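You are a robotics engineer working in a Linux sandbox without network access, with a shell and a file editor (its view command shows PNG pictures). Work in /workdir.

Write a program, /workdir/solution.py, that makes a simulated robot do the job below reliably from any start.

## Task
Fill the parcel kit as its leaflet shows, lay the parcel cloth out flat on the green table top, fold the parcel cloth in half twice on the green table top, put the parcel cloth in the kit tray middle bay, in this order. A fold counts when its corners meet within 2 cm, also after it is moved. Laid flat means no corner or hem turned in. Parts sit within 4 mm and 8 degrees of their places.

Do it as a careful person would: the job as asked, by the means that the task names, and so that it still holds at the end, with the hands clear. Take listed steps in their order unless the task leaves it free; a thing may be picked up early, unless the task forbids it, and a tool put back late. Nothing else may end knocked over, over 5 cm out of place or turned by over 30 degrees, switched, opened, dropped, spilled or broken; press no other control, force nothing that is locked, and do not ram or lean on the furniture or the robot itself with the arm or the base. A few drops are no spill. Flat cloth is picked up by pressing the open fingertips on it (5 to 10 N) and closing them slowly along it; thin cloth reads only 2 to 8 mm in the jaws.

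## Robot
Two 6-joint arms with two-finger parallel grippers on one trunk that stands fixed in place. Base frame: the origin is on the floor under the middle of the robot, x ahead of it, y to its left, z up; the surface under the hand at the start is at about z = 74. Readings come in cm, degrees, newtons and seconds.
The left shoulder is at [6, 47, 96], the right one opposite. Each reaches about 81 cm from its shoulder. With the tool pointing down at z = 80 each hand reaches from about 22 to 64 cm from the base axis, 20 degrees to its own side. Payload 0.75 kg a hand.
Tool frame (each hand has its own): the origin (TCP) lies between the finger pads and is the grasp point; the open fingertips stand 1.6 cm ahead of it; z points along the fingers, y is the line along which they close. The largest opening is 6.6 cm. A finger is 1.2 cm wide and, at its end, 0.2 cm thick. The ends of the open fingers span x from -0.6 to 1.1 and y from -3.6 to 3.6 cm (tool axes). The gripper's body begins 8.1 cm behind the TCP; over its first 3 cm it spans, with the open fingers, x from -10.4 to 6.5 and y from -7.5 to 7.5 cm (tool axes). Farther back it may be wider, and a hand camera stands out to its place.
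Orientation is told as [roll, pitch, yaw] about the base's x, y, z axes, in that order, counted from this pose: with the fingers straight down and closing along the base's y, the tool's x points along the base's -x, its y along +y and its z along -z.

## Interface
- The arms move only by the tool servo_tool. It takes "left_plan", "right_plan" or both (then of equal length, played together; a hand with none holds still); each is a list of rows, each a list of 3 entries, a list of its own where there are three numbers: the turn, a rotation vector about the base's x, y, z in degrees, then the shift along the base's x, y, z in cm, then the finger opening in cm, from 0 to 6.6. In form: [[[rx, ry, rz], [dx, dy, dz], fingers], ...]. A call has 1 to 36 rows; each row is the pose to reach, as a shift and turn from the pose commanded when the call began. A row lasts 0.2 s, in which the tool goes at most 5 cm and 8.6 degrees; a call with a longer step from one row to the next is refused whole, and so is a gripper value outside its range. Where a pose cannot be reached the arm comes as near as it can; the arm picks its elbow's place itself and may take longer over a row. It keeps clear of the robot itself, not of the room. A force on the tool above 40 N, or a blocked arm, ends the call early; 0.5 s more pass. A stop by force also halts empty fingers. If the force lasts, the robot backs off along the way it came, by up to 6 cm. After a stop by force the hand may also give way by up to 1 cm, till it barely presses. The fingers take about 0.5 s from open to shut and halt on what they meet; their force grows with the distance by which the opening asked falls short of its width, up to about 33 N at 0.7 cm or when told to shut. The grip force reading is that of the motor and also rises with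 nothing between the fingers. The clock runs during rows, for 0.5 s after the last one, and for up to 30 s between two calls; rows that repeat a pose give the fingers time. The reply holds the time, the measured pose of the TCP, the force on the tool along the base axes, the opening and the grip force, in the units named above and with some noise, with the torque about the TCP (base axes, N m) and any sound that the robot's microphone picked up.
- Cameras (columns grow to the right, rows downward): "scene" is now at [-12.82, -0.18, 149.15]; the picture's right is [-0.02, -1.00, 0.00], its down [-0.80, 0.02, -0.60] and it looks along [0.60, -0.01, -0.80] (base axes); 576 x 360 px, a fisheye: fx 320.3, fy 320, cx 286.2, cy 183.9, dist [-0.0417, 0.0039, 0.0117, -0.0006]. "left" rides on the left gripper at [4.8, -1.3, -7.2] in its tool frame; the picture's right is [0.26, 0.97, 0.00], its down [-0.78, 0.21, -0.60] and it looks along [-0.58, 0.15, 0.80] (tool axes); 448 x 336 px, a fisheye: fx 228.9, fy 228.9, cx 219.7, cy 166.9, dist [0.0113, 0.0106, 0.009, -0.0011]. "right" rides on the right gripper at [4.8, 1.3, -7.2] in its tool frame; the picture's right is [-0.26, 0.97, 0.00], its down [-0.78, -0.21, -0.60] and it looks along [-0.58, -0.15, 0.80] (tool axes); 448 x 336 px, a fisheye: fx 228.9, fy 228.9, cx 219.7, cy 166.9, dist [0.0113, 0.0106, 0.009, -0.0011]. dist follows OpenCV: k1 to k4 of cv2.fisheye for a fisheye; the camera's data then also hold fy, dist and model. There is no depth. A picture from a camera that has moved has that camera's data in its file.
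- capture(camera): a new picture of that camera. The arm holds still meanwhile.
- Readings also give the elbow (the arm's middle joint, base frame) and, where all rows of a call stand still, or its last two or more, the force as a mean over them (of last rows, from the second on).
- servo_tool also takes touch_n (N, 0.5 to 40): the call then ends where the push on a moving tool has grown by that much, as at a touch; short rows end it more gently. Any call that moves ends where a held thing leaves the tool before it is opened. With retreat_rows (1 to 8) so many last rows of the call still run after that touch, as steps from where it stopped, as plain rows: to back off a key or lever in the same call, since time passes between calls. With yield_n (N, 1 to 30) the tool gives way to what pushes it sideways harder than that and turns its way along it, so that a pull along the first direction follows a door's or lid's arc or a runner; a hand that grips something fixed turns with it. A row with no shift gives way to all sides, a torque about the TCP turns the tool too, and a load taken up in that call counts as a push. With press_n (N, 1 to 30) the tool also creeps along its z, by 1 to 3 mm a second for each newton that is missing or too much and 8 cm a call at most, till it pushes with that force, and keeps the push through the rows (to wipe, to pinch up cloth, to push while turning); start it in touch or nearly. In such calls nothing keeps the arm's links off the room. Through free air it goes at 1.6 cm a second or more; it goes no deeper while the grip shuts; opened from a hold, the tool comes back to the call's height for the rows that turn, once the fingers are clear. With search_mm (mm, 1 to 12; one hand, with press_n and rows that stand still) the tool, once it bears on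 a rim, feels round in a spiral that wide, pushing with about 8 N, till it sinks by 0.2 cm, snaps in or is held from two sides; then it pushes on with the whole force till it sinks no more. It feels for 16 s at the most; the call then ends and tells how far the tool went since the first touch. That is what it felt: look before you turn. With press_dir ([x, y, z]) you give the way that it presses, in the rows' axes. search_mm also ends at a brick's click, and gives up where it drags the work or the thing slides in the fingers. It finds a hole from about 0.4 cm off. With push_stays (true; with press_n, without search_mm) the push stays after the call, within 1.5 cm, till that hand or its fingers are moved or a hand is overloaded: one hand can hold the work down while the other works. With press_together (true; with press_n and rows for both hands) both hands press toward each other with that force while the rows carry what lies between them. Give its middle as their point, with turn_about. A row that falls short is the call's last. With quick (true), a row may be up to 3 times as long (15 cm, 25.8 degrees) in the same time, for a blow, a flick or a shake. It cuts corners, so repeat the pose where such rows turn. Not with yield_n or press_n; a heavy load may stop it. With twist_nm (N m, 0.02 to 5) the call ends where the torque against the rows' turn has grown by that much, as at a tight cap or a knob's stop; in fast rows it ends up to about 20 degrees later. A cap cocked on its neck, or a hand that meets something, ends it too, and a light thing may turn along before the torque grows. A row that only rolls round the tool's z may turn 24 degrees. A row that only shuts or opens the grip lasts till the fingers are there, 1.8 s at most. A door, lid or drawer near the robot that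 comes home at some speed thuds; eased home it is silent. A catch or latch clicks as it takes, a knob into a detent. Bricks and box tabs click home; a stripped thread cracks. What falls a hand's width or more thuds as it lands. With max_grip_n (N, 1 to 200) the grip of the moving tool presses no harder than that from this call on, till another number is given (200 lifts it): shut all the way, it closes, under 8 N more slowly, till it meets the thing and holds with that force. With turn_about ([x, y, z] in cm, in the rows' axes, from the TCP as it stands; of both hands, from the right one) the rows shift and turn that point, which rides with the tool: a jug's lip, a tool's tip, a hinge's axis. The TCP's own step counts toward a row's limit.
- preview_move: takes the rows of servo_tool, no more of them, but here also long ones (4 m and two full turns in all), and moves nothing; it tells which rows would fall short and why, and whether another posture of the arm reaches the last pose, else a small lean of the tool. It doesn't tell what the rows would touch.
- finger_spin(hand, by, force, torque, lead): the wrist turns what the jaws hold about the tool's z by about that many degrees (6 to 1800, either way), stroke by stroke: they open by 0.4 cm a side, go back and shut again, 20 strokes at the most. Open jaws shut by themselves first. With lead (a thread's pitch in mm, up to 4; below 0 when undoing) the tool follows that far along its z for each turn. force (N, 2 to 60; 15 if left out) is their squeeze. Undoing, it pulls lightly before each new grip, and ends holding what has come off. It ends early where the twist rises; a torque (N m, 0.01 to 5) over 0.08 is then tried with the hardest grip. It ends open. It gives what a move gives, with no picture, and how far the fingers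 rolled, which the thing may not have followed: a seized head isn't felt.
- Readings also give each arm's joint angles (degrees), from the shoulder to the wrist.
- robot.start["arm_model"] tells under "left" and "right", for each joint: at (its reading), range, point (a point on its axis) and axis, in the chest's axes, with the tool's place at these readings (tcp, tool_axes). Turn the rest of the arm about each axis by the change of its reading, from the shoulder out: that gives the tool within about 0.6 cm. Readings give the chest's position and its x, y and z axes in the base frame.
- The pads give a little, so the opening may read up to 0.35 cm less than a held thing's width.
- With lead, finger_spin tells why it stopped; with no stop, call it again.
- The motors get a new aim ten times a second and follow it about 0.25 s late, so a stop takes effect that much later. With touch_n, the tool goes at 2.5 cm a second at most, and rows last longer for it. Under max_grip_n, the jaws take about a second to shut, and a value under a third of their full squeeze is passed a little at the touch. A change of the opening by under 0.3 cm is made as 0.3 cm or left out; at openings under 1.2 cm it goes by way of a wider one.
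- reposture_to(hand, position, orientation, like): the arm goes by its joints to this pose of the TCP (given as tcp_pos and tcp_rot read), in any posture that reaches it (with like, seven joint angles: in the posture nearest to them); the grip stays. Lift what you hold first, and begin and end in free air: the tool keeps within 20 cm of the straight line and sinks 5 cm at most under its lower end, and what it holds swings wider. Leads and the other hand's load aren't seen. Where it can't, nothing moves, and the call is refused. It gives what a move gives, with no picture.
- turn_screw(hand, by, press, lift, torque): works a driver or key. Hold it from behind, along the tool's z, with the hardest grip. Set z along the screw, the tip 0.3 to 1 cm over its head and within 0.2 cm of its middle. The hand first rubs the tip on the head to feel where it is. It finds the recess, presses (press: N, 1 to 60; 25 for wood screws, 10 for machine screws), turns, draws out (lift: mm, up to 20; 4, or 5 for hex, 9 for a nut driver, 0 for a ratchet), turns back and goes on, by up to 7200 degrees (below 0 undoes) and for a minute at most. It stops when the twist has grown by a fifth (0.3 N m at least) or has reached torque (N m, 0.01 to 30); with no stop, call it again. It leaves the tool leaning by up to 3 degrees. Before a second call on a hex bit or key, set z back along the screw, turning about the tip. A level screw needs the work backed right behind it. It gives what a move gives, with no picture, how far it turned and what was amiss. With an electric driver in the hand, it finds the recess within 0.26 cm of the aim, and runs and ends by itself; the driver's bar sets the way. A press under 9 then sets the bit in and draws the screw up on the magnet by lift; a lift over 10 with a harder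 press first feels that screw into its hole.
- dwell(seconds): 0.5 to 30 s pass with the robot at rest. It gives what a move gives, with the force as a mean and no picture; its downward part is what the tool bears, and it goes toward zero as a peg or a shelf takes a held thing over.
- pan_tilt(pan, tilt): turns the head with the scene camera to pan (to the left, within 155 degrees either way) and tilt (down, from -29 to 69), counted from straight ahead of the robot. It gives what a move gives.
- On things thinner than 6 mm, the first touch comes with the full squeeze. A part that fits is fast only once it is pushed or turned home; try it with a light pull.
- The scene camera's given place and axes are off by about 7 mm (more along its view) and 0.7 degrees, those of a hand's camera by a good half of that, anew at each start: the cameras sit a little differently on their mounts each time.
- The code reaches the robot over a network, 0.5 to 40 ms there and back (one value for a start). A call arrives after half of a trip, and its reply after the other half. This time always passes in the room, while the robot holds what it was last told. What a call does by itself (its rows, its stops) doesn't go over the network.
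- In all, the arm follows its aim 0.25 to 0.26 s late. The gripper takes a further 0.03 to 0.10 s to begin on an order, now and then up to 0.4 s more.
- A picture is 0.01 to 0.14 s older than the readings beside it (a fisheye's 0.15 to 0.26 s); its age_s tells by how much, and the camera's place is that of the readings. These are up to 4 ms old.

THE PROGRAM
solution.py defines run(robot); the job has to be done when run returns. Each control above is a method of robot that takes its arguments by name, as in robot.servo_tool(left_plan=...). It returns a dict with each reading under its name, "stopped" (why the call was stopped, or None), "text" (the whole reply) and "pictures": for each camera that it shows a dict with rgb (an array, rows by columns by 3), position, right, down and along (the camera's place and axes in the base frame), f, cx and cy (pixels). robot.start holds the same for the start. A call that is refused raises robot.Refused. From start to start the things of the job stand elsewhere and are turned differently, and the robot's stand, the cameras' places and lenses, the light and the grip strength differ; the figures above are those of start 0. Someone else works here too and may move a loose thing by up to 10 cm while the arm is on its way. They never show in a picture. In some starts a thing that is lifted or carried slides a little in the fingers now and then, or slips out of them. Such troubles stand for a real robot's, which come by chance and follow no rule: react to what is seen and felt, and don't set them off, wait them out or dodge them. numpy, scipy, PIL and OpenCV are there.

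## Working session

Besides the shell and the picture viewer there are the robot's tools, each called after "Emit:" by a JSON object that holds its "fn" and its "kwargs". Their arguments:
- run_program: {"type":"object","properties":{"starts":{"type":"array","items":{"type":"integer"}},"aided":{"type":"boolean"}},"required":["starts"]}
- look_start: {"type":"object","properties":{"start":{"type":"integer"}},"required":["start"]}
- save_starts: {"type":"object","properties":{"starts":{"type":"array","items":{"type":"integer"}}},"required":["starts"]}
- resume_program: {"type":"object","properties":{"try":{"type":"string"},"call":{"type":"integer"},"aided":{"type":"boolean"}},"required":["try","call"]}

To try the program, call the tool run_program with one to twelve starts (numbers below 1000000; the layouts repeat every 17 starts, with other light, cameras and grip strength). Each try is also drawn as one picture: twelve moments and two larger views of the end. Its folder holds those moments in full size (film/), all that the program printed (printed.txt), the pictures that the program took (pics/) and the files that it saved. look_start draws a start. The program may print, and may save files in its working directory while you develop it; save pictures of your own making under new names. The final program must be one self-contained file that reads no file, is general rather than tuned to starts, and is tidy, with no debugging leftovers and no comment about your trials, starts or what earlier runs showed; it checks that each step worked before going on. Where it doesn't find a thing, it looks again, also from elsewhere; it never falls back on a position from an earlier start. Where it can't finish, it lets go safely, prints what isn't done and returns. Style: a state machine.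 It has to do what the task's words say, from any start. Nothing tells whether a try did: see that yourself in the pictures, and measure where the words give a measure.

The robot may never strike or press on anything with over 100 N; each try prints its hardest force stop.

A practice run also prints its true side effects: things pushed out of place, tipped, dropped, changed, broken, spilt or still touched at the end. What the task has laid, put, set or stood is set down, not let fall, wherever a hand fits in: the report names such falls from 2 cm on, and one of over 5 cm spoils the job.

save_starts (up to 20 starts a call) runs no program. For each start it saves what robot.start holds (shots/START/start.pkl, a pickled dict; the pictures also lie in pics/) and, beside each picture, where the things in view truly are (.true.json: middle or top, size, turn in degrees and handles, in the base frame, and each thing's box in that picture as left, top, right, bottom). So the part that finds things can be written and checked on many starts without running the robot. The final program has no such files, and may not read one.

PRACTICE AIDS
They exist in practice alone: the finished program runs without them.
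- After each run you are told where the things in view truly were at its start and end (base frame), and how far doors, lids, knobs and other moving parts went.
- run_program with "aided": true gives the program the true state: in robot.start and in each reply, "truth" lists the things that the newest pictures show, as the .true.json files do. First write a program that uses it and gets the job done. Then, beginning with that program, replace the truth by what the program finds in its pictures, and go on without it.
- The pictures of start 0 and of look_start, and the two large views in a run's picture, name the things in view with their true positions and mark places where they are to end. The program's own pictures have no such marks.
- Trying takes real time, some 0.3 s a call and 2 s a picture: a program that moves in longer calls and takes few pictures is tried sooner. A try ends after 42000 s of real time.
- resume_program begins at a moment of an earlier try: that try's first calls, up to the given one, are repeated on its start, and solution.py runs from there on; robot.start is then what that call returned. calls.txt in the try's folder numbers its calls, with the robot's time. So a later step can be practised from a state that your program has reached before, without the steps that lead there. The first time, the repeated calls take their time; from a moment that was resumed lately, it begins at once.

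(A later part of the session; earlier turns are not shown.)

View /workdir/pics/a.png

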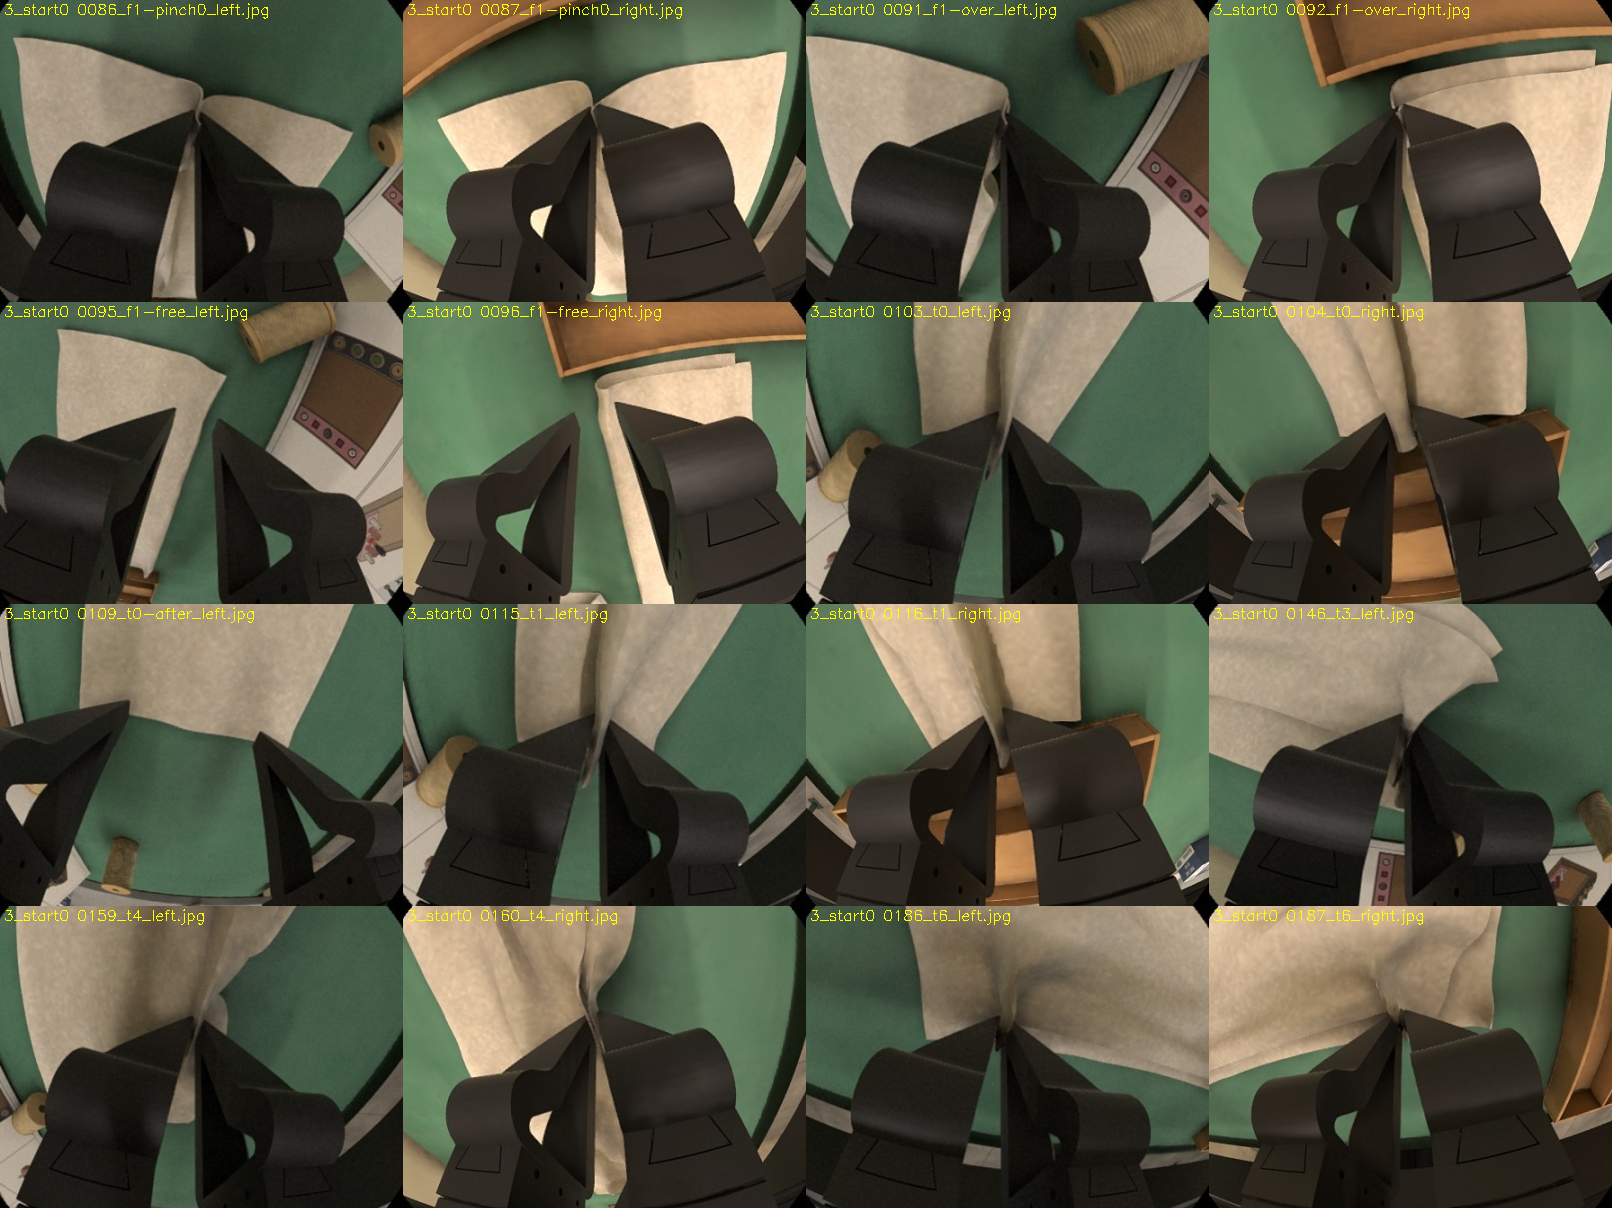

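```bash
cd /workdir && cat src/a_base.py src/d_rig.py
```

```text
"""Fills the parcel kit, then lays out, folds and stows the parcel cloth.

The job is a state machine (see Job.STATES). Lengths are cm, angles degrees,
poses 4 x 4 matrices in the base frame.
"""
import copy
import itertools
import sys; sys.path.insert(0, '/workdir/dev'); import dbg; from dbg import log, snap, keep  # DBG

import cv2
import numpy as np
from scipy.optimize import least_squares

TABLE = 74.0
X, Y, Z = np.eye(3)
DOWN = np.diag([-1.0, 1.0, -1.0])
OPEN = 6.6
TIP = 1.6
PAD = np.array([0.25, 0.0, TIP])
VERBOSE = False  # DBG


class Retry(Exception):
    """A step did not work; its state may be entered again."""


# ---------------------------------------------------------------- geometry

def rot(vector):
    return cv2.Rodrigues(np.radians(np.asarray(vector, float)))[0]


def rotvec(R):
    axis = np.array([R[2, 1] - R[1, 2], R[0, 2] - R[2, 0], R[1, 0] - R[0, 1]]) / 2
    sine, cosine = np.linalg.norm(axis), (np.trace(R) - 1) / 2
    if sine < 1e-6 and cosine < 0:
        return np.degrees(cv2.Rodrigues(np.ascontiguousarray(R))[0].ravel())
    return axis / max(sine, 1e-12) * np.degrees(np.arctan2(sine, cosine))


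def turn(axis, angle):
    """Rotation matrices about base axis 0, 1 or 2, for an angle or an array of angles."""
    a = np.radians(angle)
    i, j = (axis + 1) % 3, (axis + 2) % 3
    R = np.zeros(np.shape(a) + (3, 3))
    R[..., axis, axis] = 1
    R[..., i, i] = R[..., j, j] = np.cos(a)
    R[..., j, i] = np.sin(a)
    R[..., i, j] = -np.sin(a)
    return R


def pose(p=(0, 0, 0), R=np.eye(3)):
    p = np.asarray(p, float)
    T = np.zeros(np.broadcast_shapes(p.shape[:-1], R.shape[:-2]) + (4, 4))
    T[..., :3, :3], T[..., :3, 3], T[..., 3, 3] = R, p, 1
    return T


def inv(T):
    return np.linalg.inv(T)


def pos(T):
    return T[..., :3, 3]


def apply(T, points):
    return np.asarray(points) @ np.swapaxes(T[..., :3, :3], -1, -2) + (
        pos(T) if T.ndim == 2 else pos(T)[..., None, :])


def shifted(T, by):
    return pose(pos(T) + by, T[..., :3, :3])


def norm(v):
    return np.linalg.norm(v, axis=-1)


def unit(v):
    return v / (norm(v)[..., None] + 1e-12)


def heading(v):
    return np.degrees(np.arctan2(v[..., 1], v[..., 0]))


def wrap(angle, period=360):
    return (angle + period / 2) % period - period / 2


def on_table(xy, height=0.0):
    xy = np.asarray(xy, float)[..., :2]
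    return np.concatenate([xy, np.broadcast_to(TABLE + height, xy.shape[:-1])[..., None]], -1)


def tool(yaw, pitch=0.0, roll=0.0):
    """Tool orientation; a positive pitch raises the hand camera's side."""
    return turn(2, yaw) @ turn(1, pitch) @ turn(0, roll) @ DOWN


def swing(a, b):
    """The shortest rotation that takes direction a to direction b."""
    axis = np.cross(a, b)
    return rot(unit(axis) * np.degrees(np.arctan2(norm(axis), a @ b)))


def mesh(*axes):
    return np.stack(np.meshgrid(*axes, indexing="ij"), -1).reshape(-1, len(axes))


def around(centre, radius, step):
    span = np.arange(-round(radius / step), round(radius / step) + 1) * step
    offsets = mesh(span, span)
    return np.asarray(centre)[:2] + offsets[norm(offsets) <= radius + 1e-6]


# ---------------------------------------------------------------- one arm

def finger_points(opening, depths):
    """Corners and mid-sides of both wedge-shaped fingers at these tool z."""
    points = []
    for z in depths:
        back = TIP - z
        low, high = max(-0.6 - 0.33 * back, -3.0), min(1.1 + 0.35 * back, 3.5)
        thick = min(0.2 + 0.42 * back, 3.8)
        points.append(mesh(np.linspace(low, high, 3 + int(back / 2)), opening / 2 + np.array([0, thick]), [z]))
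    one = np.vstack(points)
    return one, one * [1, -1, 1]


def lowest_tip(poses, opening=0.0):
    return apply(poses, mesh((-0.6, 1.1), (-opening / 2, opening / 2), [TIP]))[..., 2].min(-1)


def backed(poses, distance):
    return poses @ pose(-distance * Z)


class Arm:
    """Kinematics, shape, calibration and servo state of one arm."""

    BODY = np.array([[x, y, -9.2, 2.4] for x in (-1.3, 1.3) for y in (-5.6, -2.8, 0, 2.8, 5.6)]
                    + [[-8.6, 0, -11.3, 3.0], [-5.0, 0, -12.0, 1.8], [5.2, 0, -7.9, 2.0]]
                    + [[0, 0, z, 4.0] for z in (-13.5, -17.0, -20.5)])

    def __init__(self, name, start):
        model = start["arm_model"][name]
        points, at = np.array(model["point"]), np.array(model["at"])
        self.name = name
        self.sign = np.sign(model["axis"][0][2])
        self.shoulder = points[1] + start["chest position"]
        upper = points[3] - points[1]
        self.lengths = norm(np.array([upper, points[5] - points[3], model["tcp"] - points[5]]))
        outward = upper @ turn(2, self.sign * at[0])[:, 0]
        self.crank = np.degrees(np.arctan2(outward, upper[2])) - at[1]
        self.low, self.high = np.array(model["range"])[[0, 1, 3, 4, 5, 6]].T + [[6], [-6]]
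        self.low[[0, 2, 3, 4]], self.high[[0, 2, 3]] = (-100, 21, -110, 14), (110, 160, 110)
        self.offsets = np.zeros(6)
        self.read(start)
        mount = inv(self.fk(self.q)) @ camera_pose(start["pictures"][name])
        self.mount = pose((4.83, 1.28 * np.sign(mount[1, 3]), -7.25), mount[:3, :3])
        self.command = pose(np.array(start[name + "_tcp_pos"]) + 0.9 * Z, DOWN)
        self.grip = OPEN
        self.load = self.held = self.taken = None
        self.leads = np.zeros(6)
        # Per joint: friction's dead band, sag per N m of weight, and what else it trails by just here.
        self.trail = np.array([[0.23, 0.43, 0.43, 0.14, 0.11, 0.38], [0, 0.14, 0.15, 0.9, 0.9, 0], [0] * 6])
        self.doubt = np.diag(np.r_[[0.3] * 6, 0.25 * self.trail[0], [0, 0.04, 0.04, 0.4, 0.4, 0.4], [0.1] * 6] ** 2)
        self.park = pose([24, 58 * np.sign(self.shoulder[1]), 106], tool(20 * np.sign(self.shoulder[1])))

    def read(self, reply):
        roll, pitch, yaw = reply[self.name + "_tcp_rot"]
        self.q = self.ik(pose(reply[self.name + "_tcp_pos"], tool(yaw, pitch, roll)))[0]
        self.width = reply[self.name + "_gripper_width"]
        self.force = np.array(reply[self.name + "_contact_force"])

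    @property
    def joints(self):
        return self.q + self.offsets

    @property
    def tcp(self):
        return self.fk(self.joints)

    def chain(self, q):
        """Elbow, wrist and tool pose."""
        yaw = turn(2, self.sign * q[..., 0])
        elbow = self.shoulder + self.lengths[0] * (yaw @ turn(1, q[..., 1] + self.crank))[..., 2]
        forearm = yaw @ turn(1, q[..., 1] + q[..., 2])
        wrist = elbow + self.lengths[1] * forearm[..., 2]
        R = forearm @ turn(2, self.sign * q[..., 3]) @ turn(1, q[..., 4]) @ turn(2, self.sign * q[..., 5])
        return elbow, wrist, pose(wrist + self.lengths[2] * R[..., 2], R)

    def fk(self, q):
        return self.chain(q)[2]

    def ik(self, T):
        """Joint angles, and how many degrees they keep from their limits (below 0: out of reach)."""
        upper, fore, hand = self.lengths
        wrist = pos(T) - hand * T[..., :3, 2] - self.shoulder
        cosine = (norm(wrist) ** 2 - upper ** 2 - fore ** 2) / (2 * upper * fore)
        bend = np.arccos(np.clip(cosine, -1, 1))
        lean = (np.arctan2(norm(wrist[..., :2]), wrist[..., 2])
                - np.arctan2(fore * np.sin(bend), upper + fore * np.cos(bend)))
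        yaw, lean, bend = heading(wrist), np.degrees(lean), np.degrees(bend)
        M = np.swapaxes(turn(2, yaw) @ turn(1, lean + bend), -1, -2) @ T[..., :3, :3]
        q = np.stack([self.sign * yaw, lean - self.crank, bend + self.crank,
                      self.sign * heading(M[..., :, 2]),
                      np.degrees(np.arccos(np.clip(M[..., 2, 2], -1, 1))),
                      self.sign * np.degrees(np.arctan2(M[..., 2, 1], -M[..., 2, 0]))], -1)
        return q, np.minimum(q - self.low, self.high - q).min(-1)

    def balls(self, T, opening):
        """Centres and radii of balls that cover the arm with its tool at T."""
        fingers = np.vstack(finger_points(opening, (TIP, 0.7, -0.3, -1.5, -3.0, -4.5, -6.0)))
        elbow, wrist, _ = self.chain(self.ik(T)[0])
        share = np.linspace(0, 1, 7)[:, None]
        links = [a[..., None, :] * (1 - share) + b[..., None, :] * share
                 for a, b in ((wrist, elbow), (elbow, (elbow + self.shoulder) / 2))]
        centres = np.concatenate([apply(T, np.vstack([fingers, self.BODY[:, :3]]))] + links, -2)
        return centres, np.r_[np.zeros(len(fingers)), self.BODY[:, 3], [4.0] * 14]

    def hand(self, T):
        """The balls that cover the open hand alone."""
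        centres, radii = self.balls(T, OPEN)
        return centres[:-14], radii[:-14]

    def line(self, A, B, step=3.0):
        """Joint angles along the straight way from A to B, with gentle ends."""
        spin = rotvec(B[:3, :3] @ A[:3, :3].T)
        shares = eased(max(norm(pos(B) - pos(A)) / step, norm(spin) / min(6.5, 4 * step)))
        return self.ik(np.array([pose(pos(A) + s * (pos(B) - pos(A)), rot(s * spin) @ A[:3, :3]) for s in shares]))[0]

    def sweep(self, a, b):
        """Joint angles along the straight way from joint angles a to b."""
        T = self.fk(np.linspace(a, b, 13))
        spins = [norm(rotvec(R)) for R in T[1:, :3, :3] @ T[:-1, :3, :3].swapaxes(1, 2)]
        rows = 12 * max(norm(np.diff(pos(T), axis=0)).max() / 3.8, max(spins) / 6.5)
        return a + eased(rows)[:, None] * (b - a)

    def weight(self, q):
        """The torque of the arm's weight on each joint."""
        elbow, wrist, T = self.chain(q)
        yaw = turn(2, self.sign * q[..., 0])
        forearm = yaw @ turn(1, q[..., 1] + q[..., 2])
        masses = (((self.shoulder + elbow) / 2, 0.8), ((elbow + wrist) / 2, 0.73), (wrist, 0.12),
                  (apply(T, [[-0.5, 0, -11]])[..., 0, :], 0.75))
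        joints = ((yaw[..., 1], self.shoulder, 0), (yaw[..., 1], elbow, 1), (self.sign * forearm[..., 2], wrist, 3),
                  ((forearm @ turn(2, self.sign * q[..., 3]))[..., 1], wrist, 3), (self.sign * T[..., :3, 2], wrist, 3))
        torques = [sum(-0.0981 * mass * np.cross(axis, centre - point)[..., 2] for centre, mass in masses[first:])
                   for axis, point, first in joints]
        return np.stack([0 * torques[0]] + torques, -1)

    def pressing(self, q, force):
        """The joint angles to aim at so that the tool, held up at q, presses straight down."""
        levers = np.degrees(self.fk(q + 0.01 * np.eye(6))[:, 2, 3] - self.fk(q)[2, 3])
        return q - force * levers * self.trail[1]

    def commands(self, path):
        """The poses to command for a path, leading each joint by what it trails."""
        moves = np.diff(np.vstack([self.joints, path]), axis=0)
        leads = np.sign(moves) * (np.abs(moves) > 0.012)
        for k in range(1, len(path)):
            if not moves[k].any():
                leads[k] = leads[k - 1]
        if np.abs(moves).sum(0).max() < 1:
            leads *= np.where(leads * self.leads < 0, 0.65, 1)
        self.leads = leads[-1]
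        share = np.exp(-np.abs(moves).sum(0).max() / 40)
        kept = np.r_[np.ones(18), [share] * 6]
        self.trail[2] *= share
        self.doubt = self.doubt * np.outer(kept, kept) + (1 - share ** 2) * np.diag(
            np.r_[np.zeros(6), 0.15 * self.trail[0], np.zeros(6), [0.11] * 6] ** 2)
        band, sag, rest = self.trail
        return self.fk(path - self.offsets + leads * band - sag * self.weight(path) - rest)

    def learn(self, moved):
        """Updates the supposed command and the trailing from where a free move came to rest."""
        q = self.ik(self.command)[0]
        slopes = [(self.ik(nudged(self.command, 0.01 * e))[0] - q) / 0.01 for e in np.eye(6)]
        factors = np.array([-np.sign(self.leads), self.weight(self.joints), np.ones(6)])
        H = np.hstack([np.array(slopes).T] + [np.diag(f) for f in factors])
        noise = np.diag(np.where((self.leads * moved > 0.03) & (np.abs(self.leads) == 1), 0.05, 1.5 * self.trail[0]) ** 2)
        miss = self.q - q - (factors * self.trail).sum(0)
        spread = H @ self.doubt @ H.T + noise
        log('learn', self.name, miss, 'band', self.trail[0], 'sag', self.trail[1], 'F', self.force) if VERBOSE else 0  # DBG
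        if miss @ inv(spread) @ miss > 60:
            log('learn: outlier', self.name, miss)  # DBG
            self.command = self.fk(q + miss)
            self.distrust()
            return
        gain = self.doubt @ H.T @ inv(spread)
        self.command = nudged(self.command, gain[:6] @ miss)
        self.trail += (gain[6:] @ miss).reshape(3, 6)
        self.trail[0] = np.clip(self.trail[0], 0.02, 1.0)
        self.doubt += np.diag([1e-5] * 6 + [1e-4] * 6 + [0] * 6 + [3e-4] * 6) - gain @ H @ self.doubt

    def resync(self):
        """After a stop the command is only known to be near the reading."""
        self.command = self.fk(self.q - self.trail[1] * self.weight(self.joints))
        self.distrust()

    def distrust(self):
        self.doubt[:6], self.doubt[:, :6] = 0, 0
        self.doubt[:6, :6] = np.diag([1.5] * 3 + [0.8] * 3) ** 2


def nudged(T, by):
    return pose(pos(T) + by[3:], T[:3, :3] @ rot(by[:3]))


def eased(rows):
    """Shares of a way that takes so many rows at full speed, slower at both ends."""
    steps = np.r_[0.45, np.ones(int(np.ceil(max(rows - 1.2, 0)))), 0.55, 0.2]
    return np.cumsum(steps) / steps.sum()


def camera_pose(picture):
    u, _, v = np.linalg.svd(np.array([picture["right"], picture["down"], picture["along"]], float).T)
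    return pose(picture["position"], u @ v)


# ---------------------------------------------------------------- the robot in its room

class Thing:
    """Something on the table or in a hand; T is None while its place is not known."""

    def __init__(self, shape, T=None):
        self.shape, self.T, self.placed = shape, T, False
        self.handled = 0

    def distance(self, points):
        return self.shape.distance(apply(inv(self.T), points))

    @property
    def middle(self):
        return apply(self.T, self.shape.length / 2 * Z) if isinstance(self.shape, Part) else pos(self.T)

    @property
    def top(self):
        return TABLE + (27 if self.shape is LEAFLET else 10)

    @property
    def standing(self):
        return self.T[2, 2] > 0.9


class Rig:
    """Moves the arms clear of what is known to stand about, and takes pictures."""

    def __init__(self, robot):
        self.robot = robot
        self.arms = self.left, self.right = [Arm(name, robot.start) for name in ("left", "right")]
        self.things = []
        self.calibration = self.reference = None

    def other(self, arm):
        return self.left if arm is self.right else self.right

    def call(self, name, **arguments):
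        try:
            reply = getattr(self.robot, name)(**arguments)
        except self.robot.Refused as refusal:
            raise Retry(f"{name} was refused: {refusal}")
        dbg.STATE['n'] += 1; dbg.STATE['t'] = reply.get('time', dbg.STATE['t']); dbg.STATE['truth'] = reply.get('truth') or dbg.STATE.get('truth')  # DBG
        if name == 'servo_tool' and reply['text'].split('time:')[0].strip(): log('TEXT', reply.get('stopped'), reply['text'].split('time:')[0][:300])  # DBG
        if "left_tcp_pos" in reply:
            for arm in self.arms:
                arm.read(reply)
                if reply.get("stopped"):
                    arm.resync()
        return reply

    # ------------------------------------------------------------ moving

    def follow(self, paths, free=True, **options):
        """Plays joint paths together; free says that nothing is meant to be touched."""
        count = max(len(path) for path in paths.values()) + 1
        paths = {arm: np.vstack([path] + [path[-1]] * (count - len(path))) for arm, path in paths.items()}
        plans = {arm: arm.commands(path) for arm, path in paths.items()}
        starts, done = {arm: arm.joints for arm in paths}, 0
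        while done < count:
            rows = {arm: self.rows(arm, poses[done:done + 36]) for arm, poses in plans.items()}
            length = min(len(r) for r in rows.values())
            reply = self.call("servo_tool", **{arm.name + "_plan": r[:length] for arm, r in rows.items()}, **options)
            if reply["stopped"]:
                return reply["stopped"]
            for arm, r in rows.items():
                spin, shift, _ = r[length - 1]
                arm.command = pose(pos(arm.command) + shift, rot(spin) @ arm.command[:3, :3])
            done += length
            if any(norm(pos(arm.command) - pos(arm.fk(arm.q))) > 5 for arm in paths):
                for arm in paths:
                    arm.resync()
                return "the arm fell short"
        for arm, path in paths.items():
            if free:
                arm.learn(path[-1] - (path[-4] if count > 3 else starts[arm]))
        return None

    @staticmethod
    def rows(arm, poses):
        """Servo rows to as many of these poses as one call can take."""
        rows, last = [], np.zeros(6)
        for T in poses:
            row = np.r_[rotvec(T[:3, :3] @ arm.command[:3, :3].T), pos(T) - pos(arm.command)]
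            excess = max(norm(row[:3] - last[:3]) / 8.4, norm(row[3:] - last[3:]) / 4.9)
            if excess > 1 and rows:
                break
            last = row / max(excess, 1)
            rows.append([last[:3].tolist(), last[3:].tolist(), float(arm.grip)])
        return rows

    def must(self, paths, **options):
        stopped = self.follow(paths, **options)
        if stopped:
            raise Retry(f"a move was stopped: {stopped}")

    def slide(self, arm, *poses, step=3.0, **options):
        """Moves the tool straight through these poses."""
        self.must({arm: self.way(arm, poses, step)}, **options)

    @staticmethod
    def way(arm, poses, step):
        path = np.vstack([arm.line(A, B, step) for A, B in zip([arm.tcp, *poses], poses)])
        if np.abs(np.diff(np.vstack([arm.joints, path]), axis=0)).max() > 40:
            raise Retry(f"the {arm.name} arm cannot go that way")
        return path

    def glide(self, stops, step=2.0, **options):
        """Moves the tools in step with each other, each straight through its list of poses."""
        stops = {arm: [arm.tcp, *poses] for arm, poses in stops.items()}
        legs = {arm: [(A, pos(B) - pos(A), rotvec(B[:3, :3] @ A[:3, :3].T)) for A, B in zip(poses, poses[1:])]
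                for arm, poses in stops.items()}
        rows = np.max([[max(norm(shift) / step, norm(spin) / 6, 1e-3) for _, shift, spin in own]
                       for own in legs.values()], 0)
        ends = np.r_[0, np.cumsum(rows)]
        moments = np.interp(eased(ends[-1]) * ends[-1], ends, np.arange(len(ends)))
        paths = {}
        for arm, own in legs.items():
            index = np.minimum(moments.astype(int), len(own) - 1)
            poses = [pose(pos(own[k][0]) + s * own[k][1], rot(s * own[k][2]) @ own[k][0][:3, :3])
                     for k, s in zip(index, moments - index)]
            paths[arm] = arm.ik(np.array(poses))[0]
            if np.abs(np.diff(np.vstack([arm.joints, paths[arm]]), axis=0)).max() > 40:
                raise Retry(f"the {arm.name} arm cannot go that way")
        self.must(paths, **options)

    def settle(self, arm, T, point=(0, 0, 0), within=0.06):
        """Corrects the last bit, until this point of the tool is over its place at T."""
        for _ in range(4):
            miss = apply(arm.tcp, point) - apply(T, point)
            log('settle', miss) if VERBOSE else 0  # DBG
            if norm(miss * (1, 1, 0.3)) < within:
                return
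            self.must({arm: arm.ik(T)[0][None]})

    def fingers(self, openings, force=200, step=OPEN):
        """Opens or shuts the fingers by so many cm a row; tells whether nothing stopped them."""
        for attempt in range(3):
            count = int(np.ceil(max(abs(opening - arm.width) for arm, opening in openings.items()) / step))
            plans = {}
            for arm, opening in openings.items():
                arm.grip = float(np.clip(opening, 0, OPEN))
                widths = np.r_[np.linspace(min(arm.width, OPEN), arm.grip, count + 1)[1:], arm.grip].clip(0)
                plans[arm.name + "_plan"] = [[[0, 0, 0], [0, 0, 0], width] for width in widths.tolist()]
            if not self.call("servo_tool", max_grip_n=force, **plans)["stopped"]:
                return attempt == 0
        raise Retry("the fingers keep being stopped")

    # ------------------------------------------------------------ keeping clear

    def clearance(self, arm, poses, opening=None, ignore=(), alone=False, loaded=False):
        """For each tool pose, the arm's least distance from the things, the stand and the other arm."""
        centres, radii = arm.balls(poses, max(arm.width, arm.grip) if opening is None else opening)
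        allowance = 2.0 * (radii == 0)
        if loaded and arm.load:
            skin = arm.load.shape.skin
            centres = np.concatenate([centres, apply(poses @ arm.held, skin)], -2)
            radii, allowance = (np.r_[values, np.zeros(len(skin))] for values in (radii, allowance))
        above = (centres[..., 2] - radii - TABLE + allowance).min(-1)
        gaps = box_distance(centres - np.mean(STAND, 0), (STAND[1] - STAND[0]) / 2)
        carried = [a.load for a in self.arms]
        for thing in self.things:
            if thing.T is not None and thing not in ignore and thing not in carried:
                near = centres[..., 2] - radii < thing.top + 4
                gaps[near] = np.minimum(gaps[near], thing.distance(centres[near]))
        least = np.minimum((gaps - radii).min(-1), above)
        other = self.other(arm)
        if not alone and norm(pos(other.tcp) - pos(other.park)) > 8:
            least = np.minimum(least, apart((centres, radii), other.balls(other.tcp, other.width)))
        return least

    def effort(self, arm, poses, starts, opening, ignore):
        """What it costs to bring the tool from starts to poses; infinite where it cannot."""
        (q, margin), (q_start, margin_start) = arm.ik(poses), arm.ik(starts)
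        margin = np.minimum(margin, margin_start)
        able = (margin > 1) & (np.abs(q - q_start).max(-1) < 60)
        gaps = np.full(len(poses), np.inf)
        for share in (0, 0.25, 1):
            if able.any():
                ways = shifted(poses[able], share * (pos(starts) - pos(poses))[able])
                gaps[able] = np.minimum(gaps[able], self.clearance(arm, ways, opening, ignore, alone=True))
                able &= gaps > 0.05
        return np.where(able, 1.2 * np.maximum(0, 1.8 - gaps) ** 2 + np.maximum(0, 1 - margin / 10)
                        + np.abs(q[:, 5] - arm.joints[5]) / 250, np.inf)

    def route(self, arm, goal, ignore=()):
        """A joint path to the goal that keeps clear of everything."""
        here, end = arm.tcp, arm.ik(goal)[0]
        ends = self.clearance(arm, np.array([here, goal]), ignore=ignore, loaded=True)

        def ways():
            yield arm.sweep(arm.joints, end)
            middles = [None] + [arm.ik(pose(arm.shoulder + turn(2, yaw) @ (out, 0, up), tool(yaw)))[0]
                                for out, up in ((28, 8), (22, 14)) for yaw in
                                heading(pos(np.array([here, goal])) - arm.shoulder)]
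            for middle, height in itertools.product(middles, (89, 94, 99, 104, 110)):
                A, B = (shifted(T, max(0, height - T[2, 3]) * Z) for T in (here, goal))
                stops, margins = arm.ik(np.array([A, B]))
                if margins.min() > -2:
                    stops = stops if middle is None else [stops[0], middle, stops[1]]
                    yield np.vstack([arm.line(here, A)] * int(A[2, 3] > here[2, 3])
                                    + [arm.sweep(a, b) for a, b in zip(stops, stops[1:])]
                                    + [arm.line(B, goal)] * int(B[2, 3] > goal[2, 3]))

        best = (-np.inf, None)
        for path in ways():
            fine = np.vstack([path, (path + np.vstack([arm.joints, path[:-1]])) / 2])
            poses = arm.fk(fine)
            wanted = np.minimum(3.0, np.min([gap + 0.12 * norm(pos(poses) - pos(T))
                                             for gap, T in zip(ends, (here, goal))], 0))
            spare = (self.clearance(arm, poses, ignore=ignore, loaded=True) - wanted).min()
            if spare > -0.3:
                return path
            best = max(best, (spare, path), key=lambda entry: entry[0])
        log('route: tight', best[0], ends, here, goal)  # DBG
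        if best[0] < -1.5:
            raise Retry(f"no free way for the {arm.name} arm")
        return best[1]

    def go(self, arm, goal, ignore=()):
        self.must({arm: self.route(arm, goal, ignore)})

    def go_all(self, goals):
        """Moves the arms to their goals, together where their ways keep apart."""
        if len(goals) == 2:
            try:
                paths = {arm: self.route(arm, goal) for arm, goal in goals.items()}
            except Retry:
                paths = None
            if paths:
                rows = np.arange(max(map(len, paths.values())))
                balls = [arm.balls(arm.fk(path[np.minimum(rows, len(path) - 1)]), OPEN) for arm, path in paths.items()]
                if apart(*balls).min() > 3:
                    return self.must(paths)
        for arm in sorted(goals, key=lambda a: -self.clearance(a, goals[a][None])[0]):
            self.go(arm, goals[arm])

    def rise(self, arm):
        """Lifts the tool out from among the things."""
        T = arm.tcp
        if T[2, 3] < 88:
            way = unit(Z - T[:3, 2]) * (90 - T[2, 3])
            self.follow({arm: self.way(arm, [shifted(T, way)], 2.0)})

    def park(self, *arms):
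        self.go_all({arm: arm.park for arm in arms if norm(pos(arm.tcp) - pos(arm.park)) > 3})

    # ------------------------------------------------------------ looking

    def picture(self, arm=None):
        """A view from this arm's camera, or from the head."""
        name = arm.name if arm else "scene"
        picture = self.call("capture", camera=name)["pictures"][name]
        if arm:
            view = View(picture, arm.tcp @ arm.mount, self.reference)
            view.arm, view.q = arm, arm.q
            view.hide_fingers(arm.tcp, arm.width)
        else:
            self.calibration = self.calibration or Calibration(self.arms, camera_pose(picture))
            view = View(picture, self.calibration.scene, self.reference)
            self.reference = view.reference
        for seen in self.arms:
            if seen is not arm:
                centres, radii = seen.balls(seen.tcp, seen.width)
                view.hide_balls(centres, np.maximum(radii, 0.5))
        return view

    def viewpoint(self, arm, target, distance, yaws=range(-165, 181, 15), pitches=(15, 0, 30, -15, -30, -45), rolls=(0,)):
        """A tool pose from which the camera has the target in the free part of its picture."""
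        angles = mesh(yaws, pitches, rolls)
        R = tool(*angles.T)
        poses = pose(target - R @ (distance * unit(np.array([-0.25, 0, 1])) + pos(arm.mount)), R)
        q, margin = arm.ik(poses)
        cost = (np.abs(q - arm.joints).max(1) / 90 + np.abs(angles[:, 1] - pitches[0]) / 30
                + 100 * (margin < 3) + 100 * (self.clearance(arm, poses, loaded=True) < 3))
        return poses[cost.argmin()] if cost.min() < 100 else None


def apart(one, two):
    """The least gap between two sets of balls."""
    (a, ra), (b, rb) = one, two
    square = (a * a).sum(-1)[..., None] + (b * b).sum(-1)[..., None, :] - 2 * a @ np.swapaxes(b, -1, -2)
    return (np.sqrt(np.maximum(square, 0)) - ra[:, None] - rb).min((-1, -2))
```

```bash
cd /workdir && cat src/g_cloth.py src/z_job.py dev/dbg.py dev/build.py
```

```text
# ---------------------------------------------------------------- handling cloth

LONG, SHORT = 40.0, 30.0
LEANS = np.array([np.zeros(3)] + [angle * axis for angle in (12, 24, 36, 48) for axis in ring(12)])


def trailing(end, away, length, drag):
    """Stops that lay hanging cloth down so that it trails from end in the direction away."""
    shares = np.array([1.1, 1.0, 0.75, 0.5, 0.25, 0.1, 0.0])[:, None]
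    bow = 0.09 * length * np.sin(np.pi * np.minimum(shares, 1))
    return end + ((length + drag) * shares - bow) * away + length * shares * Z


def arching(start, end):
    """Stops that carry a hem over from start to end."""
    shares, heights = np.array([[0.06, 0.28, 0.5, 0.75, 0.93, 1.0], [0.12, 0.3, 0.36, 0.27, 0.12, 0.0]])[..., None]
    return start + shares * (end - start) + heights * norm(end - start) * Z


class Grab:
    """Where a hand pinches cloth, the heading along which it closes, and the stops it is carried through.

    A stop is a place for the fingertips; spins are the hand's turns about the vertical there.
    """

    def __init__(self, point, closing, opening, stops=(), spins=0.0, slack=20):
        self.point, self.closing, self.opening, self.slack = on_table(point), closing, opening, slack
        self.stops, self.spins = stops, spins * np.ones(len(stops))


class Hands:
    """Pinches cloth with one hand or both, and carries it."""

    PUSH = 7.0

    def __init__(self, rig, cloth):
        self.rig, self.cloth = rig, cloth

    @property
    def holding(self):
        return [arm for arm in self.rig.arms if arm.grip == 0 and not arm.load and arm.width > 0.07]

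    def stances(self, arm, point, yaw):
        """Poses and costs for holding the fingertips at a point."""
        R = np.array([rot(lean) for lean in LEANS]) @ tool(yaw)
        poses = pose(point - R @ PAD, R)
        return poses, (norm(LEANS) / 30) ** 2 + self.rig.effort(arm, poses, poses, 1.5, [self.cloth])

    def courses(self, arm, grab):
        """For each yaw at which the hand may pinch: the poses and costs at the pinch and at each stop."""
        pitches = np.arange(-48, 49, 12)
        for flip, off in mesh((-90, 90), 10 * np.arange(-(grab.slack // 10), grab.slack // 10 + 1)):
            yaw = grab.closing + flip + off
            R = tool(yaw, pitches)
            poses = pose(grab.point - R @ PAD, R)
            poses[:, 2, 3] += grab.point[2] - lowest_tip(poses)
            costs = (pitches / 25) ** 2 + (off / 20) ** 2 + self.rig.effort(
                arm, poses, shifted(poses, 7 * Z), grab.opening, [self.cloth])
            if np.isfinite(costs).any():
                yield [(poses, costs)] + [self.stances(arm, stop, yaw + spin) for stop, spin in zip(grab.stops, grab.spins)]

    def together(self, choices, before, opening=1.5):
        """The cheapest cost and poses, one of each hand's choices, that keep the hands apart."""
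        ranked = []
        for arm, (poses, costs) in choices.items():
            if before:
                jumps = np.abs(arm.ik(poses)[0] - arm.ik(before[arm])[0]).max(1)
                costs = np.where(jumps < 150, costs + norm(poses[:, :3, 2] - before[arm][:3, 2]), np.inf)
            best = np.argsort(costs)[:min(25, np.isfinite(costs).sum())]
            ranked.append([(costs[k], poses[k], arm.balls(poses[k], opening)) for k in best])
        for entries in sorted(itertools.product(*ranked), key=lambda entries: sum(e[0] for e in entries)):
            if len(entries) == 1 or apart(entries[0][2], entries[1][2]) > 2.2:
                return sum(e[0] for e in entries), {arm: e[1] for arm, e in zip(choices, entries)}
        return np.inf, None

    def plan(self, grabs):
        """The cost, and the hands' poses at the pinch and at each stop."""
        def least(courses):
            return sum(costs.min() * (0.3 if k else 1) for course in courses for k, (_, costs) in enumerate(course))

        best = (np.inf, None)
        options = itertools.product(*(list(self.courses(arm, grab)) for arm, grab in grabs.items()))
        for courses in sorted(options, key=least)[:25]:
            total, plan = 0, []
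            for choices in zip(*courses):
                if total + least([[c] for c in choices]) * 0.3 < best[0] > least(courses):
                    cost, poses = self.together(dict(zip(grabs, choices)), plan and plan[-1],
                                                1.5 if plan else max(g.opening for g in grabs.values()))
                    total += cost * (0.3 if plan else 1)
                    plan.append(poses)
            if len(plan) == len(courses[0]) and total < best[0]:
                best = (total, plan)
        return best

    def hover(self, grabs, poses):
        for arm in self.rig.arms:
            if arm in grabs:
                arm.grip = grabs[arm].opening
        above = {arm: shifted(T, 7 * Z) for arm, T in poses.items()}
        goals = {arm: arm.park for arm in self.rig.arms if norm(pos(arm.tcp) - pos(arm.park)) > 3} | above
        crowded = len(above) == 2 and apart(*(arm.balls(T, OPEN) for arm, T in above.items())) < 7
        if crowded:
            middle = np.mean([pos(T) for T in above.values()], 0)
            goals = {arm: shifted(T, 3 * unit(pos(T) - middle) + 4 * unit(arm.shoulder - pos(T)) + 3 * Z)
                     for arm, T in above.items()}
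        self.rig.go_all(goals)
        if crowded:
            self.rig.glide({arm: [T] for arm, T in above.items()})

    def press(self, poses, force):
        """Presses the fingertips down at these poses."""
        self.rig.must({arm: np.array([arm.pressing(arm.ik(T)[0], share * force) for share in (0.4, 0.8, 1)])
                       for arm, T in poses.items()}, free=False)

    def pinch(self, poses):
        rig = self.rig
        rig.glide({arm: [shifted(T, 1.0 * Z)] for arm, T in poses.items()})
        rig.glide({arm: [T] for arm, T in poses.items()}, 0.6, free=False)
        self.press(poses, self.PUSH)
        log('pressed', [(pos(a.tcp) - pos(T), a.force) for a, T in poses.items()])  # DBG
        low = {arm: shifted(T, (arm.tcp[2, 3] - T[2, 3]) * Z) for arm, T in poses.items() if arm.tcp[2, 3] < T[2, 3] - 0.2}
        if low:
            self.press(low, self.PUSH)
        rig.fingers({arm: 0 for arm in poses}, step=0.55)
        log('shut', [(pos(a.tcp) - pos(T), a.force, a.width) for a, T in poses.items()])  # DBG
        for _ in range(2):
            if not rig.follow({arm: rig.way(arm, [shifted(T, 1.5 * Z)], 0.8) for arm, T in poses.items()}, free=False):
                break
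        log('lifted', [a.width for a in poses])  # DBG
        if len(self.holding) < len(poses):
            self.release(poses)
            raise Retry("a pinch caught no cloth")

    def carry(self, plan, step=2.0):
        self.rig.glide({arm: [poses[arm] for poses in plan] for arm in plan[0]}, step, free=False)
        if len(self.holding) < len(plan[0]):
            raise Retry("the cloth has left the fingers")

    def release(self, arms, opening=3.0):
        self.rig.fingers({arm: opening for arm in arms}, step=1.0)
        self.rig.glide({arm: [shifted(arm.tcp, 7 * Z)] for arm in arms}, 1.5)

# ---------------------------------------------------------------- the job

class Job:
    """The state machine. Each state gives the name of the next one."""

    PATIENCE = 14

    def __init__(self, robot):
        self.rig = Rig(robot)
        self.finder = Finder(self.rig)
        self.kit = Kit(self.rig, self.finder)
        self.calibrated = False
        self.views = []

    @property
    def carrier(self):
        return next((arm for arm in self.rig.arms[::-1] if arm.load), None)

    @property
    def progress(self):
        return sum(slot.thing is not None for slot in self.kit.slots)

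    def wake(self):
        rig = self.rig
        rig.call("pan_tilt", pan=-3, tilt=52)
        rig.must({arm: arm.line(arm.tcp, pose(pos(arm.tcp) * (0, 1, 0) + (28, 0, 106), DOWN)) for arm in rig.arms})
        rig.park(*rig.arms)
        return "calibrate"

    def calibrate(self):
        self.finder.overview()
        snap('scene', self.finder.scene)  # DBG
        self.views = self.finder.calibrate()
        self.calibrated = True
        return "survey"

    def survey(self):
        self.finder.look_around(self.views)
        for t in self.finder.parts: log(t.shape.name, t.T, dbg.truth(t) if t.T is not None else '')  # DBG
        self.views = []
        return "take"

    def take(self):
        return self.kit.take() if self.kit.slot else "finish"

    def pass_on(self):
        self.kit.pass_block()
        return "seat"

    def set_down(self):
        self.kit.set_down(self.carrier)
        return "take"

    def seat(self):
        self.kit.seat()
        return "take"

    def recover(self):
        """Frees the hands, looks at everything anew, and goes back to the step that is due."""
        rig, finder, kit = self.rig, self.finder, self.kit
        for arm in rig.arms[::-1]:
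            if arm.load and not holds(arm, arm.load.shape):
                if rig.other(arm).load is None:
                    arm.load.T = arm.tcp @ arm.held
                    finder.lose(arm.load)
                arm.load = None
        if rig.left.load and rig.right.load:
            kit.let_go(rig.left, OPEN, 8)
        for arm in rig.arms:
            if not arm.load and arm.grip < 1:
                rig.fingers({arm: OPEN})
            rig.rise(arm)
        if not self.calibrated:
            rig.park(*rig.arms)
            return "calibrate"
        if not self.carrier:
            kit.check_slot()
        rig.park(*rig.arms)
        tray = finder.tray.T
        finder.refresh(finder.overview())
        snap('recover', finder.scene)  # DBG
        if not self.carrier:
            finder.look_around([finder.scene], (False, True), finder.trace)
            return "take"
        moved = norm(pos(finder.tray.T) - pos(tray)) > 1
        return "seat" if moved and self.carrier is rig.right and self.carrier.load.standing else "set down"

    def finish(self):
        self.rig.park(*self.rig.arms)
        return "done"

    STATES = {"wake": wake, "calibrate": calibrate, "survey": survey, "take": take, "pass on": pass_on,
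              "set down": set_down, "seat": seat, "recover": recover, "finish": finish}

    def run(self, state="wake"):
        idle = 0
        while state != "done" and idle < self.PATIENCE:
            dbg.mark(self, state, globals())  # DBG
            progress = self.progress
            try:
                state = self.STATES[state](self)
            except Retry as problem:
                print(f"{state}: {problem}")
                log('RETRY', problem)  # DBG
                state = "recover"
            idle = 0 if self.progress > progress else idle + 1


def run(robot):
    if (again := dbg.resumed(robot, globals())): return again[0].run(again[1])  # DBG
    Job(robot).run()
import numpy as np, pickle, cv2, time, os
from PIL import Image
np.set_printoptions(suppress=True,linewidth=220,precision=2)
QUIET=[False]; ECHO=[False]; STATE={'t':0,'n':0}
def fmt(a):
    if isinstance(a,np.ndarray) and a.shape==(4,4):
        return 'P(%.2f %.2f %.2f|x %.1f|z %.3f %.3f %.3f)'%(*a[:3,3],np.degrees(np.arctan2(a[1,0],a[0,0])),*a[:3,2])
    if isinstance(a,(float,np.floating)): return '%.2f'%a
    if isinstance(a,(list,tuple)): return '('+' '.join(fmt(x) for x in a)+')'
    return str(a)
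def log(*a):
    s='[%d %.0f] '%(STATE['n'],STATE['t'])+' '.join(fmt(x) for x in a)
    if ECHO[0]: print(s)
    elif not QUIET[0]:
        with open('log.txt','a') as f: f.write(s+'\n')
def keep(name,obj):
    if ECHO[0] or QUIET[0]: return
    os.makedirs('keep',exist_ok=True)
    pickle.dump(obj,open('keep/%s.pkl'%name,'wb'))
def overlay(view,items=(),z=1):
    im=view.rgb.copy(); im[view.hidden>0]=im[view.hidden>0]//2+np.uint8([0,0,50])
    im=cv2.resize(im,None,fx=z,fy=z,interpolation=cv2.INTER_CUBIC)
    for k,it in enumerate(items):
        P=it[0].edges(it[1],view.eye)[0] if isinstance(it,tuple) else np.reshape(it,(-1,3))
        for u in (view.pixel(P)+.5)*z-.5: cv2.circle(im,(int(round(u[0])),int(round(u[1]))),1 if isinstance(it,tuple) else 2,[(0,255,255),(255,255,0),(255,0,255)][k%3],-1)
    return im
def snap(name,view,items=()):
    if ECHO[0] or QUIET[0]: return
    os.makedirs('dbg',exist_ok=True)
    im=view if isinstance(view,np.ndarray) else overlay(view,items,2)
    Image.fromarray(im).save('dbg/%04d_%s.jpg'%(STATE['n'],name.replace(' ','_')),quality=90)
def truth(thing):
    """the true entry nearest to a thing's supposed middle, as text"""
    try:
        T=thing.T;m=thing.middle if hasattr(thing.shape,'length') else T[:3,3]-T[:3,2]*thing.shape.half[2]
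        t=min((t for t in STATE['truth'] if t['name']==thing.shape.name),key=lambda t:np.linalg.norm(t['centre']-m))
        return 'mine-true %s true %s yaw %s tilt %s'%((m-t['centre']).round(2),t['centre'],t.get('yaw'),t.get('tilt'))
    except Exception as e: return ''
def _shared(G): return {k:v for k,v in G.items() if k in ('TRAY','BLACK','PINK','REEL','BOTTLE','CANDLE','WAX','SEAL','LEAFLET')}
def checkpoint(job,state,G):
    if ECHO[0] or QUIET[0]: return
    ids={id(v):k for k,v in _shared(G).items()};ids[id(job.rig.robot)]='robot'
    class P(pickle.Pickler):
        def persistent_id(s,o):
            if isinstance(o,type) and G.get(o.__name__) is o: return 'class '+o.__name__
            return ids.get(id(o))
        def reducer_override(s,o):
            if type(o).__name__=='View': return (object.__new__,(type(o),),dict(o.__dict__,maps=None))
            return NotImplemented
    os.makedirs('keep',exist_ok=True)
    P(open('keep/ck%04d.pkl'%STATE['n'],'wb'),2).dump((job,state,dict(STATE)))
def restore(path,robot,G):
    class U(pickle.Unpickler):
        def persistent_load(s,k): return robot if k=='robot' else G[k[6:]] if k.startswith('class ') else G[k]
    job,state,st=U(open(path,'rb')).load();STATE.update(st)
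    return job,state
def resumed(robot,G):
    """(job,state) if this run is a resume; dev/resume.json maps 'time' of the moment to a checkpoint"""
    import glob,json
    if robot.start.get('time',0)<1: return None
    best=None
    for d in open('/workdir/dev/resume.txt').read().split():
        for l in open(f'/workdir/runs/{d}/log.txt'):
            if ' CHECKPOINT ' in l:
                w=l.split();k=w.index('CHECKPOINT');miss=abs(float(w[k+2])-robot.start['left_tcp_pos'][0])+abs(float(w[k+3])-robot.start['right_tcp_pos'][1])+abs(float(w[k+4])-robot.start['time'])/20
                if best is None or miss<=best[0]: best=(miss,f'/workdir/runs/{d}/keep/ck%04d.pkl'%int(w[k+1]))
    job,state=restore(best[1],robot,G);log('resumed',best)
    return job,state
def mark(job,state,G):
    log('STATE',state,'CHECKPOINT',STATE['n'],job.rig.left.fk(job.rig.left.q)[0,3],job.rig.right.fk(job.rig.right.q)[1,3],float(STATE['t']))
    checkpoint(job,state,G)
import glob,sys,re
# usage: build.py [final | driver.py]
src=''.join(open(f).read() for f in sorted(glob.glob('/workdir/src/*.py')))
open('/workdir/dev/lib.py','w').write(src)
a=sys.argv[1] if len(sys.argv)>1 else None
if a=='final': src=''.join(l for l in src.splitlines(True) if not l.rstrip().endswith('# DBG'))
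elif a and a!='dev': src+='\n\n'+open(a).read()
if a: open('/workdir/solution.py','w').write(src)
```

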